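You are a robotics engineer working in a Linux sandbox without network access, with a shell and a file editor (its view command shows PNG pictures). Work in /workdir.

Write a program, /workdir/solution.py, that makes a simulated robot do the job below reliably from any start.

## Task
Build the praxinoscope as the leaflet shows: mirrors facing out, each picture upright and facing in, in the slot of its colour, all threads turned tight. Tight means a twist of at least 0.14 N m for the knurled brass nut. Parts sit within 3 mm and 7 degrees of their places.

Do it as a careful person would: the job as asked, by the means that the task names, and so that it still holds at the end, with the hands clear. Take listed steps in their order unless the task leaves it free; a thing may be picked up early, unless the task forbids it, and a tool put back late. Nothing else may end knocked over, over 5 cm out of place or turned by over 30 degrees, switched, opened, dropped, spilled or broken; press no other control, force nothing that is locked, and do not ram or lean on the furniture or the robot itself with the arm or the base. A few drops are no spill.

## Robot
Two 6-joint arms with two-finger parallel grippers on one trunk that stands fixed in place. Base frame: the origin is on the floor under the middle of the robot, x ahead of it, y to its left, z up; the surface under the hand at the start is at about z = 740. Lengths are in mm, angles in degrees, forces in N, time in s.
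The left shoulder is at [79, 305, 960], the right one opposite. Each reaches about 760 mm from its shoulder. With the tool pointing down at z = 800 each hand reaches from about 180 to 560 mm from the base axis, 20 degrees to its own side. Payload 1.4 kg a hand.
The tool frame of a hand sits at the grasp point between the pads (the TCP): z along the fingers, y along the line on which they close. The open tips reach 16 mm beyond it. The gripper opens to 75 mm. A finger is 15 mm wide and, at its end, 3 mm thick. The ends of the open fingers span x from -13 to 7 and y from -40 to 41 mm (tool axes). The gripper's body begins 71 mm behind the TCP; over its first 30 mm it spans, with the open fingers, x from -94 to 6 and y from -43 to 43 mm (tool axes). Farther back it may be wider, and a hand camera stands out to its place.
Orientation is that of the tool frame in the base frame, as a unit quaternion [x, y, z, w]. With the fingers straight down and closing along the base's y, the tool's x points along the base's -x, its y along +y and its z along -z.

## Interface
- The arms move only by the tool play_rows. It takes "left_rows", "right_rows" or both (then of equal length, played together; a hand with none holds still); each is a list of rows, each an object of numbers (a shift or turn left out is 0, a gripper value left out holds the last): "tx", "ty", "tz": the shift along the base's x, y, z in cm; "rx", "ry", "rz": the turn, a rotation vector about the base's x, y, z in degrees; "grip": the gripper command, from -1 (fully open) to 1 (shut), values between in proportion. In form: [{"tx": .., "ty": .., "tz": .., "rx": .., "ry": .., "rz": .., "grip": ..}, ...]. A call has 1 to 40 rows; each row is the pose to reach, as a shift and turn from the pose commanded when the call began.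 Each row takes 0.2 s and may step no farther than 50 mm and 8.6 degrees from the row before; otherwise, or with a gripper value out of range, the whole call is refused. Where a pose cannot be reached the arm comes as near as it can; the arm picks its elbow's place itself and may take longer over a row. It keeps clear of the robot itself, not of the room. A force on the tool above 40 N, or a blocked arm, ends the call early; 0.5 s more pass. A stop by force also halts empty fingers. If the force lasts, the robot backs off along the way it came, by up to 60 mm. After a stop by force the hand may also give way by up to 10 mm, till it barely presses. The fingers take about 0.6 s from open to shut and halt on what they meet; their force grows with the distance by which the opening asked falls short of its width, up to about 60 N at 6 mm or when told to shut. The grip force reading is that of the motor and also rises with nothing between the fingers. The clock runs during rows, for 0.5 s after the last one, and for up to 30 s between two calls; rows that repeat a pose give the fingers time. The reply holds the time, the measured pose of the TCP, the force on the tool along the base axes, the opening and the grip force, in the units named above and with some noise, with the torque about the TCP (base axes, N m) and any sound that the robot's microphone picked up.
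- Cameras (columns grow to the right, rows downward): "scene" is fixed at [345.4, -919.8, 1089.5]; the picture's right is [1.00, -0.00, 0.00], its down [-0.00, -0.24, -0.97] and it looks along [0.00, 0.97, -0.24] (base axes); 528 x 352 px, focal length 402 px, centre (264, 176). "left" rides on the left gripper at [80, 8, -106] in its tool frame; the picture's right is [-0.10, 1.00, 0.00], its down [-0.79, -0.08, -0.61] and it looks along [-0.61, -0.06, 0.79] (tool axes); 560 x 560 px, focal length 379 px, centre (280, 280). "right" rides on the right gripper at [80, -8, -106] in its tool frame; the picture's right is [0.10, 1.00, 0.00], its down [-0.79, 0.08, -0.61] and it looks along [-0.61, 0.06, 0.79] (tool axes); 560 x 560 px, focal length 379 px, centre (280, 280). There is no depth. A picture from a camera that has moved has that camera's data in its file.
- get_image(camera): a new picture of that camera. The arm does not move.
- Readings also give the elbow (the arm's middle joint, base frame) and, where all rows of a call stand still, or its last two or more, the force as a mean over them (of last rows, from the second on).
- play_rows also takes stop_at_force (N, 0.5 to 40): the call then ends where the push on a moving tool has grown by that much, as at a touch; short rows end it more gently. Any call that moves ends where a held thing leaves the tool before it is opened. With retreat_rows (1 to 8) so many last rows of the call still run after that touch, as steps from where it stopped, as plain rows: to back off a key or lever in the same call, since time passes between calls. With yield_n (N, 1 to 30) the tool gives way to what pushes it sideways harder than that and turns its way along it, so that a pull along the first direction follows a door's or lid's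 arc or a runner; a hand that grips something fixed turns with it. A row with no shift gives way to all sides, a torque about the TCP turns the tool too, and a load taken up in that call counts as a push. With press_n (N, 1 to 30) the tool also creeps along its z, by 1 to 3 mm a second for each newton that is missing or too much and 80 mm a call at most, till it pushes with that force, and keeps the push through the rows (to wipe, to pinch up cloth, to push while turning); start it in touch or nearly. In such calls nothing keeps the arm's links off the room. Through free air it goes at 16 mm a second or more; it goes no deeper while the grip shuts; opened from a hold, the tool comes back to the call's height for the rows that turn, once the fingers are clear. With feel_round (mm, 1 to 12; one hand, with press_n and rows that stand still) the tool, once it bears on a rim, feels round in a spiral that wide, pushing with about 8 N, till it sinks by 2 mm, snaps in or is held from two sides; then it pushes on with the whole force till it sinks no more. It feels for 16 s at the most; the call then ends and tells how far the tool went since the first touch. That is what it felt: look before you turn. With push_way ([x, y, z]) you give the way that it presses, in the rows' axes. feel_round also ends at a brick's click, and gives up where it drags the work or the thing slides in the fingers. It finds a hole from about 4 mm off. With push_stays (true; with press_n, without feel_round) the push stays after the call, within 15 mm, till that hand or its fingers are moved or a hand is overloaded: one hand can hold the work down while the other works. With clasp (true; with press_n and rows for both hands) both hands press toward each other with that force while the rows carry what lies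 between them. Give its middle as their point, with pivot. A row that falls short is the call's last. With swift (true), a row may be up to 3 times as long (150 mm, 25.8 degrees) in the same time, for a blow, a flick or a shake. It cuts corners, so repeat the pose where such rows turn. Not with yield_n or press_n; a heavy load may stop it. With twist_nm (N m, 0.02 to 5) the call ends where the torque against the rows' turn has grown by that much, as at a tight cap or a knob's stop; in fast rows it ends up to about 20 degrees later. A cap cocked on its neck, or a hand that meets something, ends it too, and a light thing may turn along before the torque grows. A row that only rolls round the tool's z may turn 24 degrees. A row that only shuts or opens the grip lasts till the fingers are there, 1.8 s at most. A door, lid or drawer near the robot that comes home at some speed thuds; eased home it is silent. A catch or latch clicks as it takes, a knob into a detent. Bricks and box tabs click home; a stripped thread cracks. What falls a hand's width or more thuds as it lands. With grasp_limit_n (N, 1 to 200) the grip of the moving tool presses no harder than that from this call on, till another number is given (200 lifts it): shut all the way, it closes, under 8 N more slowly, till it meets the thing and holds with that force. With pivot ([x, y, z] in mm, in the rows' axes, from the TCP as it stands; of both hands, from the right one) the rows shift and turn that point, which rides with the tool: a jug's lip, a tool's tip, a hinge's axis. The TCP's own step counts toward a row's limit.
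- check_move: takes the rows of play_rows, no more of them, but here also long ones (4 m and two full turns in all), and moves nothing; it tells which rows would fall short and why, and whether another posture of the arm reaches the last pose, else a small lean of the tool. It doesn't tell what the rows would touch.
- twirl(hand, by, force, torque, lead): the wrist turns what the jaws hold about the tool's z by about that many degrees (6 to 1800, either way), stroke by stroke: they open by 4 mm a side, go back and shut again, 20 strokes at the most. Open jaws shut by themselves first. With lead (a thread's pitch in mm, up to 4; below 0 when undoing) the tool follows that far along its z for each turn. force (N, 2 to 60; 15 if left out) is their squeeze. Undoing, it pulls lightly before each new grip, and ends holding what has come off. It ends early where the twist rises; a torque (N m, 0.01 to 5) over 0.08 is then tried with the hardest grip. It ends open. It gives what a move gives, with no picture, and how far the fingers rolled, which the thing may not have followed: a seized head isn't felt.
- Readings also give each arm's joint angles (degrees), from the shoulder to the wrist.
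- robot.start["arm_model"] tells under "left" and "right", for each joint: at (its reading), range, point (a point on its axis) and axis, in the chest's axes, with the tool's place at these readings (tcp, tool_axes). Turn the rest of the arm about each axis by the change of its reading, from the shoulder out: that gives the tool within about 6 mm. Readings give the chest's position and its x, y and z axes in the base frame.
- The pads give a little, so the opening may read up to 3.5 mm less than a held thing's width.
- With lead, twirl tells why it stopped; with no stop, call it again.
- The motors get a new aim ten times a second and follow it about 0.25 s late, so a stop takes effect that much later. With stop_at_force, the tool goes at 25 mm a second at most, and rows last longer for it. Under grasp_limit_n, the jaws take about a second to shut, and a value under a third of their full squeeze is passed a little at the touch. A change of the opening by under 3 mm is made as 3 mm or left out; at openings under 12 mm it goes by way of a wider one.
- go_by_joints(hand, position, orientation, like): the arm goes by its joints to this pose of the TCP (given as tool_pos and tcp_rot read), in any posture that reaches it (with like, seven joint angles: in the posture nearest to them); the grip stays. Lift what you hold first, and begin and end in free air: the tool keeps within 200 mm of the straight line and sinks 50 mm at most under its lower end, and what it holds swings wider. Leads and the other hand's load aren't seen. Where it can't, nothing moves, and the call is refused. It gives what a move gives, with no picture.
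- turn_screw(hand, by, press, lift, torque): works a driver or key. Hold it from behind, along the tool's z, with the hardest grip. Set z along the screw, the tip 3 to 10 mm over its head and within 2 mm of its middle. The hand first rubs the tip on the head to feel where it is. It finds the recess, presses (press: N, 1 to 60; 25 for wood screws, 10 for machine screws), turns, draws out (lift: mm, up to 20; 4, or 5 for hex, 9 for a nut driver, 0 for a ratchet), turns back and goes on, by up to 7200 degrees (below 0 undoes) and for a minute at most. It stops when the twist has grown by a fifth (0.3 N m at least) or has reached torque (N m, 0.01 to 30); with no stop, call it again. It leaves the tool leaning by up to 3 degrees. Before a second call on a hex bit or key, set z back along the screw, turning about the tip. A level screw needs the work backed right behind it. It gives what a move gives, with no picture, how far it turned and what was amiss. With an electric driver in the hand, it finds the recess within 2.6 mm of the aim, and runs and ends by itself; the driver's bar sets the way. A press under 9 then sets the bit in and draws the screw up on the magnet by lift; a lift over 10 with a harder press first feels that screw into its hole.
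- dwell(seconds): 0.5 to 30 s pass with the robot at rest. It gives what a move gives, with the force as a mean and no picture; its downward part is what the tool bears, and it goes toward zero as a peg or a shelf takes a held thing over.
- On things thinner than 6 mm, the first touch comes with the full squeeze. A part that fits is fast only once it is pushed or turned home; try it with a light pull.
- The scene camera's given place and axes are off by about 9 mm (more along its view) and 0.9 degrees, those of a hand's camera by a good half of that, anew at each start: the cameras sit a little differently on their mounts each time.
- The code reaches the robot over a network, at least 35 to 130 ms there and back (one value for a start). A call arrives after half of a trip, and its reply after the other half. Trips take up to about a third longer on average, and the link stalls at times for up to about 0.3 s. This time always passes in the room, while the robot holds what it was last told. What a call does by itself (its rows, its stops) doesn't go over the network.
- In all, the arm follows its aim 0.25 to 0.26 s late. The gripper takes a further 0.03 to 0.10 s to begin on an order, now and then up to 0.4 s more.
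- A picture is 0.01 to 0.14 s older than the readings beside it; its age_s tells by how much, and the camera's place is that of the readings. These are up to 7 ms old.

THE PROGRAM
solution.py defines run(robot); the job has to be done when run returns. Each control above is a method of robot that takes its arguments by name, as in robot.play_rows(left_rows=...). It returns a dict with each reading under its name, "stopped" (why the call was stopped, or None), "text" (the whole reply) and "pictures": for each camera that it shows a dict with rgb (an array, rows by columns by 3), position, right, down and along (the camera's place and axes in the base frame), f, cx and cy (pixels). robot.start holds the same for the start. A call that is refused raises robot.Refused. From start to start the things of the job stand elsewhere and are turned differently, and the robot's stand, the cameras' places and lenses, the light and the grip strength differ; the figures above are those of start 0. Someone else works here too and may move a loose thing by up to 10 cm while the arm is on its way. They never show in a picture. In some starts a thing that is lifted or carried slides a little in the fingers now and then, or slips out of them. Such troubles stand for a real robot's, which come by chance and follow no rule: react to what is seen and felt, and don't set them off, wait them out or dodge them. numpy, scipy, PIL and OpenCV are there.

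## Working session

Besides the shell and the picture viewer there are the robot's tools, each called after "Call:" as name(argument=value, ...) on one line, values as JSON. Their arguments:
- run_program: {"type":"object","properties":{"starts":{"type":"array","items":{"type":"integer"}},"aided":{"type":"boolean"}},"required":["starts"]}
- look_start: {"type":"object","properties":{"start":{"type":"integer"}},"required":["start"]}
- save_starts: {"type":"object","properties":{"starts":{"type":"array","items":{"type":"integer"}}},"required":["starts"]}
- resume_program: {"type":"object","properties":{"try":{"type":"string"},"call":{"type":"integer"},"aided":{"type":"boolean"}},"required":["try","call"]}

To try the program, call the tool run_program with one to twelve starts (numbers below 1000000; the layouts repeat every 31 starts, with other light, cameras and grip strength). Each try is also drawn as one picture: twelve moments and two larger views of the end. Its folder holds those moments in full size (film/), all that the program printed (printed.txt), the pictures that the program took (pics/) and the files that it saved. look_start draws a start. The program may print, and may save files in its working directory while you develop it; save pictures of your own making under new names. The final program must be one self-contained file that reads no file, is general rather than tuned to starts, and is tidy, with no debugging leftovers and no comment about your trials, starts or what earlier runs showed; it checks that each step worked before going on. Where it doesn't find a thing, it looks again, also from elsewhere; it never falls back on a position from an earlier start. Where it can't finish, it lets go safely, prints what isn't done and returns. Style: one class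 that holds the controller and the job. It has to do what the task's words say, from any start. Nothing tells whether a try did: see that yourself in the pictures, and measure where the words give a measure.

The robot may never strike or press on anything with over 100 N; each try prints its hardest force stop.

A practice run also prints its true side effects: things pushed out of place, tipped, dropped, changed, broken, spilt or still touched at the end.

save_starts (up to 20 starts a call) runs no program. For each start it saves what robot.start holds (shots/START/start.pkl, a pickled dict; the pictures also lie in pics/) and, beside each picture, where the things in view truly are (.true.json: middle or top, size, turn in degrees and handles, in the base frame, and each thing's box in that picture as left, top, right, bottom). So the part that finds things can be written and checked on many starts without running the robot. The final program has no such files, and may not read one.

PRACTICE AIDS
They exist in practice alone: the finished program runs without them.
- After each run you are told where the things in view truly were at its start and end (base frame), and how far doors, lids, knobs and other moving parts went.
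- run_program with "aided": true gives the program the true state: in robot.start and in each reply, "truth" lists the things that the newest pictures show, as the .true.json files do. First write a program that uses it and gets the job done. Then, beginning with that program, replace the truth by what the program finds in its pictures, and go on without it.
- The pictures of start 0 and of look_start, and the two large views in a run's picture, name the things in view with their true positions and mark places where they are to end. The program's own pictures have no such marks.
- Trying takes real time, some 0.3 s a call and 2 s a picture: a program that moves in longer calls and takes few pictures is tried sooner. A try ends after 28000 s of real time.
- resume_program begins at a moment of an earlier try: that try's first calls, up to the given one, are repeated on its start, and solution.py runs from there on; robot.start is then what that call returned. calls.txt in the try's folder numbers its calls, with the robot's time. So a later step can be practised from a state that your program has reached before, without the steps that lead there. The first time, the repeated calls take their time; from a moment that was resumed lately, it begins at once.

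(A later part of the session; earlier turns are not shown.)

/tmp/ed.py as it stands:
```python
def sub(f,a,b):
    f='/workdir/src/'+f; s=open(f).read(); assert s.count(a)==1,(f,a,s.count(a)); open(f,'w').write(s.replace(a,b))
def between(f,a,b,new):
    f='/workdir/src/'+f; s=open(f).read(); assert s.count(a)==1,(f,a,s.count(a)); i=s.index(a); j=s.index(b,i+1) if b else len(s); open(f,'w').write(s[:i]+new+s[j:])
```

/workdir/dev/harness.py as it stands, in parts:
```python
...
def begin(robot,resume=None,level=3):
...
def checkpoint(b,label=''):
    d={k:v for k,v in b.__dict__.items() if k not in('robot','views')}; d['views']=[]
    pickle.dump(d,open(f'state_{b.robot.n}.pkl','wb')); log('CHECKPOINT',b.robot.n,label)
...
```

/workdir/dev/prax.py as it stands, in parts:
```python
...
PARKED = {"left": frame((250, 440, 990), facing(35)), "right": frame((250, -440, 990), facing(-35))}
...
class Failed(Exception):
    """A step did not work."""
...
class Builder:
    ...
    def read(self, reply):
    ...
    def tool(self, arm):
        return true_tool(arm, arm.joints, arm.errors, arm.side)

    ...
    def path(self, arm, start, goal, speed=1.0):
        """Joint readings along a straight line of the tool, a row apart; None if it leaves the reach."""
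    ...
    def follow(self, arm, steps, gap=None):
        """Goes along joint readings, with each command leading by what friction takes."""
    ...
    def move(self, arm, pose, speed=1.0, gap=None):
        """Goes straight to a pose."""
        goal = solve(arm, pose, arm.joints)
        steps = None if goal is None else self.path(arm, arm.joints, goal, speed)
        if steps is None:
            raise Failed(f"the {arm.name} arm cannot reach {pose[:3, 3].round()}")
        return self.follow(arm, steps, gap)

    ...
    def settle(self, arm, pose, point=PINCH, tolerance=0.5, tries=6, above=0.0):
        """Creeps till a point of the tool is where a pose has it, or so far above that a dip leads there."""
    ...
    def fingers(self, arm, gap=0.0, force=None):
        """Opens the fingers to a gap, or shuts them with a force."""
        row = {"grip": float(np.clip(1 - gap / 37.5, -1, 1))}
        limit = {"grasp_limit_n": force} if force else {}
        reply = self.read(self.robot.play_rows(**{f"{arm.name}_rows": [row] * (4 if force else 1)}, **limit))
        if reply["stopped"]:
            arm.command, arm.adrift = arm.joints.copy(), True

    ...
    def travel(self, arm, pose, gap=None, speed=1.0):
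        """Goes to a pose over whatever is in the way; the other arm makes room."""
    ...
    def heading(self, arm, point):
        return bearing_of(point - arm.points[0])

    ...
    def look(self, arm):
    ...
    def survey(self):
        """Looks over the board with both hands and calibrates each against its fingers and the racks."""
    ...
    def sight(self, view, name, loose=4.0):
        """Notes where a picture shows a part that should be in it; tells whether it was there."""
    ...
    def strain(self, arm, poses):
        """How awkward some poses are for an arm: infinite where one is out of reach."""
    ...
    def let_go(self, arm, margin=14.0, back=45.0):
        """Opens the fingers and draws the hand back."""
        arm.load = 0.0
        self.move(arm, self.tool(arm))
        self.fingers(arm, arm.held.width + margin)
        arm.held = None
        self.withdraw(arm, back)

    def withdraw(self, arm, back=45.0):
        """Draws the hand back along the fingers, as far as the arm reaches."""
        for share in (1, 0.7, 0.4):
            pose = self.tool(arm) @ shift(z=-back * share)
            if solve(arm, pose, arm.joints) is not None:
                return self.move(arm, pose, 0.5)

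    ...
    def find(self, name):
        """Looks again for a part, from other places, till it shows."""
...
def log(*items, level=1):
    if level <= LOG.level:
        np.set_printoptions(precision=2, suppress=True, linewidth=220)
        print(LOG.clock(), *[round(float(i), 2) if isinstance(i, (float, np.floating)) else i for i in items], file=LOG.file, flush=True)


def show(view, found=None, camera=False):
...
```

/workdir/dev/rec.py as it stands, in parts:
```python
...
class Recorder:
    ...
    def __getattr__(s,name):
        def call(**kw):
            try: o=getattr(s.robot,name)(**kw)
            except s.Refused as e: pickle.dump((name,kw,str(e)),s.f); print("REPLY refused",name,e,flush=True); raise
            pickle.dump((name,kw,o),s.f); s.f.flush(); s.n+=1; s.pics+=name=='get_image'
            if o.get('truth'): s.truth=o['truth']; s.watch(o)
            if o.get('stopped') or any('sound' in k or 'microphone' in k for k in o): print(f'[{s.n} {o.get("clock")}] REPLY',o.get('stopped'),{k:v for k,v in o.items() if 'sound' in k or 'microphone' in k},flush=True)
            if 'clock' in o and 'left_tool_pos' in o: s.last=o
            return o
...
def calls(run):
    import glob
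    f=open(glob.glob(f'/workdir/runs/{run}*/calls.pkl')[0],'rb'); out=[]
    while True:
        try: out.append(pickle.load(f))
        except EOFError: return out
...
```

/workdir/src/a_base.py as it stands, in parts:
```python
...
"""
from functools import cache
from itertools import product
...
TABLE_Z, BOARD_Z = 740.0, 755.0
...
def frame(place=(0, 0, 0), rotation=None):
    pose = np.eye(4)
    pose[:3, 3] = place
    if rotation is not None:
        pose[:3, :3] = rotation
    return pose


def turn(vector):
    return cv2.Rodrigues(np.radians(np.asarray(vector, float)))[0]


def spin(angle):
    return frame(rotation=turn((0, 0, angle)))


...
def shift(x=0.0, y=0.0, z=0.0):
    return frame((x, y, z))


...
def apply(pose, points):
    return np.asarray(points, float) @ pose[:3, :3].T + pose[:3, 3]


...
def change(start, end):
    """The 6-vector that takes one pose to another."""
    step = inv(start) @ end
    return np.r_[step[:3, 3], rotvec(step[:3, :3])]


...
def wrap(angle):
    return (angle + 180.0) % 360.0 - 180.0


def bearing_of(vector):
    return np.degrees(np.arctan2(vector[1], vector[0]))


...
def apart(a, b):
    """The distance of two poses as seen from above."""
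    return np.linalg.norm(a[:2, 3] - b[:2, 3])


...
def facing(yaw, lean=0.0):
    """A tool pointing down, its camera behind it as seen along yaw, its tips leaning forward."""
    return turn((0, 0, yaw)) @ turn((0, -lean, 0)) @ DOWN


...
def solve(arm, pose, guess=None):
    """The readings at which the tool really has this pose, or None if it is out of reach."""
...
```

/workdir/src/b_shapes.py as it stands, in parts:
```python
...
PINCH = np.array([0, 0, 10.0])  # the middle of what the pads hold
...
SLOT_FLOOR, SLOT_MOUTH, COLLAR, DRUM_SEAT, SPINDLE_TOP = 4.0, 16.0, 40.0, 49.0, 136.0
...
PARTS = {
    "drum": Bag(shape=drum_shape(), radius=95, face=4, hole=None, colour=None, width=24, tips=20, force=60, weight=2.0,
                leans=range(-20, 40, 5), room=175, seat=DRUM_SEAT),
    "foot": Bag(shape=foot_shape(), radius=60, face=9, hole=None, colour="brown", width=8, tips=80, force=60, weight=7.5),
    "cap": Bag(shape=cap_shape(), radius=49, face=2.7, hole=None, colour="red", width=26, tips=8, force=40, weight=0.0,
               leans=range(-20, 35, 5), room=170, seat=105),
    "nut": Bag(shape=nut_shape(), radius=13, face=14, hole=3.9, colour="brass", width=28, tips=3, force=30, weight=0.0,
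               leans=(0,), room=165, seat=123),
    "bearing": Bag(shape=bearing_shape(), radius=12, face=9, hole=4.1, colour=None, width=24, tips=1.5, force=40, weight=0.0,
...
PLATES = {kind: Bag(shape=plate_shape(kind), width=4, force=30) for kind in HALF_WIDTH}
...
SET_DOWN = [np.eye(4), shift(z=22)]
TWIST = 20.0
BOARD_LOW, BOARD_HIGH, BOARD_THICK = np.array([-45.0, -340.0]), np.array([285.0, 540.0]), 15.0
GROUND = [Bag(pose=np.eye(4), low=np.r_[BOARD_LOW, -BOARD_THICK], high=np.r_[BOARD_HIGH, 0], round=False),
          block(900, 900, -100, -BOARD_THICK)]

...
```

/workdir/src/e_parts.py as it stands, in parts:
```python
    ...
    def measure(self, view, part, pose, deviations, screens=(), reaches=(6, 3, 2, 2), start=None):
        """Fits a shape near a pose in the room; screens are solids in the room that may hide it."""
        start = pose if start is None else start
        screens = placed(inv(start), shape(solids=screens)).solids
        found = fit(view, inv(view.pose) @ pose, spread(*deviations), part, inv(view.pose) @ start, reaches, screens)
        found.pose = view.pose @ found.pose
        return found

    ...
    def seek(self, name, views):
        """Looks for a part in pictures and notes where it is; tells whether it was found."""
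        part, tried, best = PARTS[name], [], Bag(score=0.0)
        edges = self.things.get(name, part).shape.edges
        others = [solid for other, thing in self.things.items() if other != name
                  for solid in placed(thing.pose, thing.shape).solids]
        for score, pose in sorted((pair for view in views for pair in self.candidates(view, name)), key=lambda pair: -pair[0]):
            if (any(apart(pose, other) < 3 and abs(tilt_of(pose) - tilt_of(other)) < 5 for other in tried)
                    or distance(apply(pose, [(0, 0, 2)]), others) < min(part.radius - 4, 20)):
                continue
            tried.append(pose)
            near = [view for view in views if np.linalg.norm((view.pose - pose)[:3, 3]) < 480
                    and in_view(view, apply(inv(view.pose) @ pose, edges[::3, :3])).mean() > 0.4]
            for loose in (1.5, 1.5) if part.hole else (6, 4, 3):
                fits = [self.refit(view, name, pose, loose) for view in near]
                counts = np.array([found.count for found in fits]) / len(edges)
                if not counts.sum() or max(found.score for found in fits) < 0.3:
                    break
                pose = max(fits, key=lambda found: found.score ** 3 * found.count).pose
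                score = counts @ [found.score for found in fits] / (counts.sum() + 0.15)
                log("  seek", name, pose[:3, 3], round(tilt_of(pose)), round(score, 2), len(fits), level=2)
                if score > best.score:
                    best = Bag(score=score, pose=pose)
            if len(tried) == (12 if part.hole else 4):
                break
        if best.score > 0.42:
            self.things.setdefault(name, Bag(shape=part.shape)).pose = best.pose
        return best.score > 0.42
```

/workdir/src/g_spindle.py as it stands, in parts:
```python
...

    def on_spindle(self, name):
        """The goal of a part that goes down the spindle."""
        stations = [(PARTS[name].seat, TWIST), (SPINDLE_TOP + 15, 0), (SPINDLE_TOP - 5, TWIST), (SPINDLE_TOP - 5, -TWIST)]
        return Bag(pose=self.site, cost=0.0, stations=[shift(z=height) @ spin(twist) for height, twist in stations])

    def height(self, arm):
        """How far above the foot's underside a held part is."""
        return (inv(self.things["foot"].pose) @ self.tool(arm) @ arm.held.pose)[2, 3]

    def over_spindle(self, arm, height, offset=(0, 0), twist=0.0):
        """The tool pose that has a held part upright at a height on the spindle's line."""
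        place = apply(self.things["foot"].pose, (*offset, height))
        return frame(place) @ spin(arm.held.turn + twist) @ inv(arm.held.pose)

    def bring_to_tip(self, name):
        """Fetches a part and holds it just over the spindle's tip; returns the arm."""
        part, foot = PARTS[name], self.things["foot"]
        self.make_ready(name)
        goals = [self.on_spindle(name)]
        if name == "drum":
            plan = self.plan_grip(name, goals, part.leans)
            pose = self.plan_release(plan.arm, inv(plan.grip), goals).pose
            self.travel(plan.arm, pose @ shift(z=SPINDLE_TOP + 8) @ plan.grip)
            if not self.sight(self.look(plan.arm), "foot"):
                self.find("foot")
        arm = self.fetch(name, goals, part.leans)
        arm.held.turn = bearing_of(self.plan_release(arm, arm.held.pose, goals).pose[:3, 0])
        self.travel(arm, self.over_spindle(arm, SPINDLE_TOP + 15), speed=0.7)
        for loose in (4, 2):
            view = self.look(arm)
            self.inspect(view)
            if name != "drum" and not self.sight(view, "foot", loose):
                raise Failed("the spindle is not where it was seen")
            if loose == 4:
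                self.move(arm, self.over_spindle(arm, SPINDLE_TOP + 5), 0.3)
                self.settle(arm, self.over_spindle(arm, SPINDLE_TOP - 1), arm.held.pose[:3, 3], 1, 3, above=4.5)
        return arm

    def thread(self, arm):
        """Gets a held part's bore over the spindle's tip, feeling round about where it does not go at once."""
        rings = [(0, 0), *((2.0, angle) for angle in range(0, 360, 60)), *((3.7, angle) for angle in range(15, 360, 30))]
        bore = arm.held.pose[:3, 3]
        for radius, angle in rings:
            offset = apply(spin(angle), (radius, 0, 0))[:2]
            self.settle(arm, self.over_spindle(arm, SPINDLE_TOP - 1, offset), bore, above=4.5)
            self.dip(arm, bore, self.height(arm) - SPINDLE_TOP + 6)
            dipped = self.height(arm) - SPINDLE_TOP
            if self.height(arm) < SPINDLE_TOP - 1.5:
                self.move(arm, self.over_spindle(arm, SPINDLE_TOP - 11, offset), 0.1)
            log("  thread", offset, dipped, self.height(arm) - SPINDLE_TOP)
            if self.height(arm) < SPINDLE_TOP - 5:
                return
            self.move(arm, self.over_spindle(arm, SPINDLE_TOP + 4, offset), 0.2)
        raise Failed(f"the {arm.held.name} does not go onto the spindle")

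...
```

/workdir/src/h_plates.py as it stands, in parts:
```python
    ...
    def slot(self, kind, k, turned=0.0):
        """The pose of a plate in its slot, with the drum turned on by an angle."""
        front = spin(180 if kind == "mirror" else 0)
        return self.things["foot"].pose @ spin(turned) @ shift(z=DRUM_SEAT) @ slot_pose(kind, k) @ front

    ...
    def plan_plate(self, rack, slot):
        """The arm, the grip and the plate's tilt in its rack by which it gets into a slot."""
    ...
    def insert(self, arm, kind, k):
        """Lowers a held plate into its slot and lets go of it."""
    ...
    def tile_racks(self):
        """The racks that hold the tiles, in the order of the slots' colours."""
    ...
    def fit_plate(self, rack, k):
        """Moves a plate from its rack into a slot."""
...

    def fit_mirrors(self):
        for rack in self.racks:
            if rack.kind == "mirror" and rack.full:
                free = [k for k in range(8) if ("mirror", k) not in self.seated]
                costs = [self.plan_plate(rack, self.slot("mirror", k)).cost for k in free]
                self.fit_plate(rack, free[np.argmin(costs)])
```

```bash
cd /workdir/runs; cut -c1-150 040_start30/log.txt | head -50
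```

```text
[679] WATCH odd picture tile [264.  19. 840.] 12
[681 1416.5 9] closed [  0.39   0.96 132.13   0.63] [[2.4, -2.2, 1.1], [0.08, 0.04, 0.01], 26.9, 31.2]
[683 1420.1 25] 51.5 [  0.64   1.36 132.18   0.17] [-5.3, 5.6, -0.6] 0.08 31.8 -0.63 
[684 1421.3 30] 47.3 [  0.67   1.5  131.96   0.17] [-7.7, 5.3, -0.3] 0.07 31.1 -0.45 
[686 1422.5 36] 43.5 [  0.76   1.18 132.26   0.15] [-1.1, 2.9, 0.2] 0.09 31.6 -0.67 [(-27.0, 0), (6.0, 0)]
[687 1423.8 41] 39.6 [  0.69   1.32 132.11   0.15] [-4.9, 4.9, 0.2] 0.09 31.2 -0.75 
[688 1425.1 46] 35.7 [  0.61   1.28 132.16   0.16] [-5.3, 4.9, 0.6] 0.1 31.0 -0.79 
[690 1426.3 51] 31.5 [  1.07   0.82 132.35   0.11] [1.1, 0.1, 0.7] 0.09 31.2 -0.66 [(-27.0, 0), (6.0, 0)]
[691 1427.6 56] 27.6 [  0.93   1.04 132.34   0.17] [-2.2, 2.6, -0.5] 0.09 31.2 -0.76 
[692 1428.8 61] 23.5 [  0.6    1.05 132.42   0.07] [-4.4, 4.9, 0.4] 0.04 30.8 -0.71 
[694 1430.0 67] 19.4 [  0.56   1.08 132.37   0.09] [-4.4, 4.4, 0.0] 0.13 31.3 -0.64 [(-27.0, 0), (6.0, 0)]
[695 1431.3 71] 15.6 [  0.71   1.05 132.41   0.12] [-4.5, 5.2, -0.7] 0.13 30.7 -0.8 
[696 1432.5 76] 11.9 [  0.77   0.87 132.55   0.14] [-4.1, 3.4, 0.5] 0.19 31.2 -1.09 
[698 1433.7 82] 8.0 [  0.76   0.92 132.63   0.13] [-0.9, 1.1, 0.8] 0.19 30.9 -1.17 [(-27.0, 0), (6.0, 0)]
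[699 1435.1 87] 4.2 [  1.07   0.94 132.45   0.08] [-0.6, 1.6, -0.1] 0.2 30.9 -1.33 
[700 1436.3 92] 0.6 [  1.13   0.91 132.28   0.03] [3.6, -1.2, 1.4] 0.2 31.2 -1.68 
[701] WATCH odd picture tile [264.  21. 840.] 12
[702 1437.5 98] -3.2 [  1.14   1.83 132.35   0.19] [2.5, -1.7, -1.0] 0.25 30.9 -1.69 [(-29.0, 0), (5.0, 0)]
[703 1438.8 104] -7.2 [  0.96   2.31 132.53   0.12] [2.5, -1.3, -0.4] 0.28 31.6 -1.73 
[704 1440.0 109] -10.9 [  1.06   2.29 132.48   0.09] [3.3, -2.7, 0.0] 0.31 31.4 -2.01 
[706 1441.2 115] -14.5 [  0.96   2.18 132.6    0.02] [4.5, -3.4, 1.0] 0.4 31.5 -2.4 [(-30.0, 0), (4.0, 0)]
[707 1442.6 121] -19.0 [  1.48   1.51 132.82   0.05] [4.2, -2.5, 1.7] 0.34 32.0 -1.93 
[708 1443.8 127] -23.2 [  1.27   1.88 132.84   0.09] [6.5, -4.5, 0.5] 0.27 31.0 -1.75 
[710 1445.0 133] -27.0 [  1.29   1.5  132.86   0.24] [5.2, -3.4, 0.5] 0.31 29.8 -2.0 [(-30.0, 0), (3.0, 0)]
[711 1446.3 139] -30.6 [  1.27   1.12 132.84   0.27] [6.6, -4.4, 1.1] 0.35 29.3 -2.38 
[712 1447.6 147] -33.9 [  1.3    1.37 132.41   0.4 ] [4.5, -4.3, 1.2] 0.41 29.8 -2.92 
[713] WATCH odd picture tile [263.  28. 840.] 12
[714 1448.9 157] -38.4 [  0.82   0.88 132.41   0.48] [4.7, -5.3, 0.8] 0.39 30.0 -2.6 [(-34.0, 0), (0.0, 0)]
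[715 1450.3 165] -42.5 [  1.64   0.91 132.61   0.65] [6.6, -6.7, 0.1] 0.41 29.3 -2.41 
[716 1451.5 171] -46.8 [  1.37   0.37 132.8    0.52] [8.7, -8.7, 1.5] 0.35 30.5 -2.33 
[718 1452.7 178] -51.1 [  1.37   1.03 132.56   0.27] [5.4, -4.6, 0.6] 0.31 29.5 -1.92 [(-38.0, 0), (-3.0, 0)]
[719 1454.0 183] -54.7 [  1.69   0.91 132.58   0.36] [5.0, -5.5, 0.6] 0.28 29.9 -2.34 
[720 1455.3 189] -58.2 [  1.67   1.1  132.52   0.64] [4.9, -5.7, 0.2] 0.45 29.3 -2.71 
[722 1456.5 198] -62.9 [  1.34   0.46 132.51   0.56] [4.9, -5.1, 0.7] 0.37 29.5 -2.21 [(-41.0, 0), (-6.0, 0)]
[723] WATCH odd picture tile [265.  41. 840.] 12
[723 1457.8 209] -66.9 [  1.34   0.99 132.49   0.38] [5.1, -4.4, -0.2] 0.38 30.0 -2.12 
[724 1459.0 217] -71.7 [  2.08   0.49 132.38   0.21] [4.8, -3.1, -1.2] 0.17 29.7 -1.4 
[726 1460.3 226] -74.7 [  1.53   0.56 132.4    0.43] [2.3, -4.6, 0.5] 0.37 30.4 -2.4 [(-51.0, 0), (-16.0, 0)]
[727] WATCH odd picture tile [269.  54. 840.] 12
[727 1461.6 235] -78.6 [  1.21   0.69 132.44   0.3 ] [3.6, -3.6, -0.6] 0.39 30.0 -2.53 
[730 1463.4 246] end NUT 0.51 0.67 foot moved [0. 0. 0. 0.] [346.0, 28.0, 823.0] -55.0 0 []
[730 1463.4 246] CHECKPOINT 730 
```

```bash
cd /workdir/dev; python - <<'E'
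from rec import *
import glob,collections
keys=collections.Counter()
for r in ['033','037','040','032_start0','032_start3','032_start8','032_start13','032_start17','032_start28','028_start0','028_start8']:
    for n,kw,o in calls(r):
        if isinstance(o,dict):
            for k in o: keys[k]+=1
print({k:v for k,v in keys.items() if v<400})
E
cat > /workdir/src/i_nut.py <<'E'

    # -------------------------------------------------------------- the nut

    def upright(self, arm, roll, height=NUT_GRIP):
        """The pose of an upright hand on the spindle's line, rolled from the arm's heading."""
        place = apply(self.things["foot"].pose, (0, 0, height))
        return frame(place, facing(self.heading(arm, place) + roll))

    def roll_of(self, arm):
        return wrap(bearing_of(-self.tool(arm)[:3, 0]) - self.heading(arm, self.things["foot"].pose[:3, 3]))

    def roll_to(self, arm, roll, height=NUT_GRIP):
        """Rolls an upright hand about the spindle as far as it gets; tells the twist against a clockwise turn."""
        steps, start = [arm.joints], self.roll_of(arm)
        for angle in [*np.linspace(start, roll, 3 + int(abs(roll - start) / 5))[1:], roll]:
            joints = solve(arm, self.upright(arm, angle, height), steps[-1])
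            if joints is None:
                break
            steps.append(joints)
        return self.follow(arm, steps[1:] or steps)[f"{arm.name}_wrist_torque"][2]

    def stroke(self, arm):
        """The longest run of rolls, clockwise, through which an arm can turn the nut."""
        runs = [[]]
        for roll in range(100, -101, -10):
            if self.strain(arm, [self.upright(arm, roll), self.upright(arm, roll, NUT_GRIP + 25)]) < 1:
                runs[-1].append(roll)
            else:
                runs.append([])
        return max(runs, key=len)

    def start_nut(self):
        """Sets the nut on the spindle's tip and gives it its first turn."""
        arm = self.bring_to_tip("nut")
        self.thread(arm, 1.8)
        self.roll_to(arm, -100, change(self.things["foot"].pose, self.tool(arm))[2] - 3)
        self.nut_height = self.height(arm)
        self.let_go(arm, 16, 25)
        self.things.pop("nut")
        self.mounted.append("nut")

    def nut_gap(self, view):
        """How far the nut is from its seat; notes where the foot is, too."""
        if not self.sight(view, "foot", 2):
            raise Failed("the spindle is not where it was seen")
        part, foot = PARTS["nut"], self.things["foot"]
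        found = max((self.measure(view, part.shape, foot.pose @ shift(z=self.nut_height + step), (0.4, 0.4, 1.5, 0.3, 0.3, 1))
                     for step in (0, -3, 3)), key=lambda found: found.score)
        log("  nut", found.score, found.count, change(foot.pose, found.pose)[2] - part.seat)
        show(view, found)
        if found.score < 0.33:
            raise Failed("the nut is not seen on the spindle")
        self.nut_height = change(foot.pose, found.pose)[2]
        return self.nut_height - part.seat

    def tighten(self):
        """Runs the nut down stroke by stroke till the twist has grown well beyond what counts as tight."""
        arm = max(self.arms.values(), key=lambda arm: len(self.stroke(arm)))
        rolls, part, free = self.stroke(arm), PARTS["nut"], []
        if len(rolls) < 4:
            raise Failed("no hand can turn the nut")
        self.travel(arm, self.upright(arm, rolls[0], NUT_GRIP + 25), part.width + 16)
        self.nut_gap(self.look(arm))
        self.move(arm, self.upright(arm, rolls[0]), 0.3)
        for _ in range(7000 // (rolls[0] - rolls[-1])):
            gap, twists = self.nut_gap(self.look(arm)), []
            self.settle(arm, self.upright(arm, self.roll_of(arm)), tolerance=1.2, tries=2)
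            self.fingers(arm, force=35)
            if abs(arm.gap - part.width + 1) > 2.5:
                raise Failed("the fingers missed the nut")
            arm.load, fine = -4.0, gap < 1.6 and len(free) > 0
            for roll in np.linspace(rolls[0], rolls[-1], 1 + (rolls[0] - rolls[-1]) // (6 if fine else 30))[1:]:
                twists.append(self.roll_to(arm, roll))
                grown = np.mean(twists[-3:]) - np.percentile(free or [0.12], 40)
                if len(twists) > 2 and grown > TIGHTENED:
                    break
            log("  stroke", grown, np.array(twists), apply(self.tool(arm), PINCH) - self.things["foot"].pose[:3, 3])
            free += twists if gap > 1.0 else []
            arm.load = 0.0
            self.move(arm, self.tool(arm))
            self.fingers(arm, part.width + 16)
            if grown > TIGHTENED:
                self.withdraw(arm, 25)
                if self.nut_gap(self.look(arm)) > 2.5:
                    raise Failed("the nut binds short of its seat")
                return
            self.roll_to(arm, rolls[0])
        raise Failed("the nut does not come tight")
E
cat > /workdir/src/j_job.py <<'E'

    # -------------------------------------------------------------- the job

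    def take_stock(self):
        """Finds all parts and tells the tiles apart."""
        self.survey()
        for name in PARTS:
            if not self.seek(name, self.views):
                self.find(name)
        self.tiles = self.tile_racks()

    def recover(self):
        """Gets the hands clear after a step that failed, and looks for what they have lost."""
        for arm in self.arms.values():
            held, arm.load = arm.held, arm.load if arm.held else 0.0
            if held and arm.gap < max(held.width - 4.5, 1.5):
                arm.held, arm.load = None, 0.0
                self.fingers(arm, 30)
                self.withdraw(arm, 30)
                show(self.look(arm))
                if held.name in PLATES:
                    raise RuntimeError("plate lost")
                self.things[held.name].pose = shift(*apply(self.tool(arm), PINCH)[:2], BOARD_Z)
                self.find(held.name)
            elif held:
                raise RuntimeError("still held")
            elif self.tool(arm)[2, 3] < 950:
                self.fingers(arm, arm.gap + 8)
                self.withdraw(arm, 30)

    def steps(self):
        """What has to be done, in the leaflet's order."""
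        mirrors = [rack for rack in self.racks if rack.kind == "mirror"]
        return [("finding the parts", self.take_stock), ("the foot", self.place_foot),
                ("the bearing", partial(self.mount, "bearing")), ("the drum", partial(self.mount, "drum")),
                *((f"mirror {k + 1}", partial(self.fit_mirror, rack)) for k, rack in enumerate(mirrors)),
                *((f"tile {k + 1}", partial(self.fit_tile, k)) for k in range(8)),
                ("the cap", partial(self.mount, "cap")), ("the nut", self.start_nut),
                ("tightening the nut", self.tighten), ("clearing the hands", self.park)]

    def park(self):
        for arm in self.arms.values():
            self.travel(arm, PARKED[arm.name])
E
cd /tmp; python - <<'E'
from ed import *
sub('a_base.py','from functools import cache','from functools import cache, partial')
sub('b_shapes.py','leans=(0,), room=165, seat=123)','leans=(0,), room=165, seat=124)')
sub('b_shapes.py','TWIST = 20.0\n','''TWIST = 20.0
NUT_GRIP = 143.0  # the tool's height on the spindle, with the finger tips just over the cap
TIGHTENED = 0.21  # N m; half as much again as the task asks
''')
between('g_spindle.py','    def on_spindle(','    def height(','''    def on_spindle(self, name):
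        """The goal of a part that goes down the spindle."""
        stations = [(PARTS[name].seat, TWIST), (SPINDLE_TOP + 15, 0), (SPINDLE_TOP - 5, TWIST),
                    (SPINDLE_TOP - 5, -70 if name == "nut" else -TWIST)]
        return Bag(pose=self.site, cost=0.0, stations=[shift(z=height) @ spin(twist) for height, twist in stations])

''')
sub('g_spindle.py','def thread(self, arm):','def thread(self, arm, depth=5.0):')
sub('g_spindle.py','''over the spindle's tip, feeling round about where it does not go at once.''','''so deep over the spindle's tip, feeling round about where it does not go at once.''')
sub('g_spindle.py','self.over_spindle(arm, SPINDLE_TOP - 11, offset), 0.1)','self.over_spindle(arm, SPINDLE_TOP - depth - 6, offset), 0.1)')
sub('g_spindle.py','if self.height(arm) < SPINDLE_TOP - 5:','if self.height(arm) < SPINDLE_TOP - depth:')
between('h_plates.py','    def fit_mirrors(',None,'''    def fit_mirror(self, rack):
        free = [k for k in range(8) if ("mirror", k) not in self.seated]
        self.fit_plate(rack, min(free, key=lambda k: self.plan_plate(rack, self.slot("mirror", k)).cost))

    def fit_tile(self, k):
        self.fit_plate(self.tiles[k], k)
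''')
sub('e_parts.py','''        if best.score > 0.42:
            self.things.setdefault(name, Bag(shape=part.shape)).pose = best.pose
        return best.score > 0.42''','''        if best.score > 0.52:
            self.things.setdefault(name, Bag(shape=part.shape)).pose = best.pose
        return best.score > 0.52''')
E
sh /workdir/src/make.sh; cd /workdir
python - <<'E'
s=open('dev/rec.py').read()
a=s.index("            if o.get('stopped')"); b=s.index("            if 'clock' in o")
s=s[:a]+'''            odd={k:v for k,v in o.items() if not k.startswith(('left_','right_','chest','left joints','right joints')) and k not in('clock','text','pictures','truth','stopped')}
            if o.get('stopped') or odd: print(f'[{s.n} {o.get("clock")}] REPLY',o.get('stopped'),odd,flush=True)
'''+s[b:]
open('dev/rec.py','w').write(s)
E
cat > solution.py <<'E'
import sys; sys.path.insert(0,'/workdir/dev')
from harness import *
def run(robot):
    b=begin(robot,level=1)
    try:
        for name,step in b.steps():
            for k in range(4):
                try:
                    step(); break
                except (Failed,robot.Refused) as e:
                    log('FAILED',name,e); checkpoint(b,'failed '+name); b.recover()
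            else: raise RuntimeError('gave up '+name)
            checkpoint(b,name)
    except Exception: traceback.print_exc(file=sys.stdout); checkpoint(b,'failed'); show(b.look(b.left)); show(b.look(b.right))
E
python -c "import sys; sys.path.insert(0,'dev'); import prax"
```

```text
{'taken': 395, 'arm_model': 11, 'left_mean force': 134, 'right_mean force': 134, 'stopped in row 8 (left hand)': 1, 'left hand out of reach, approached as far as the arm can': 1}
```

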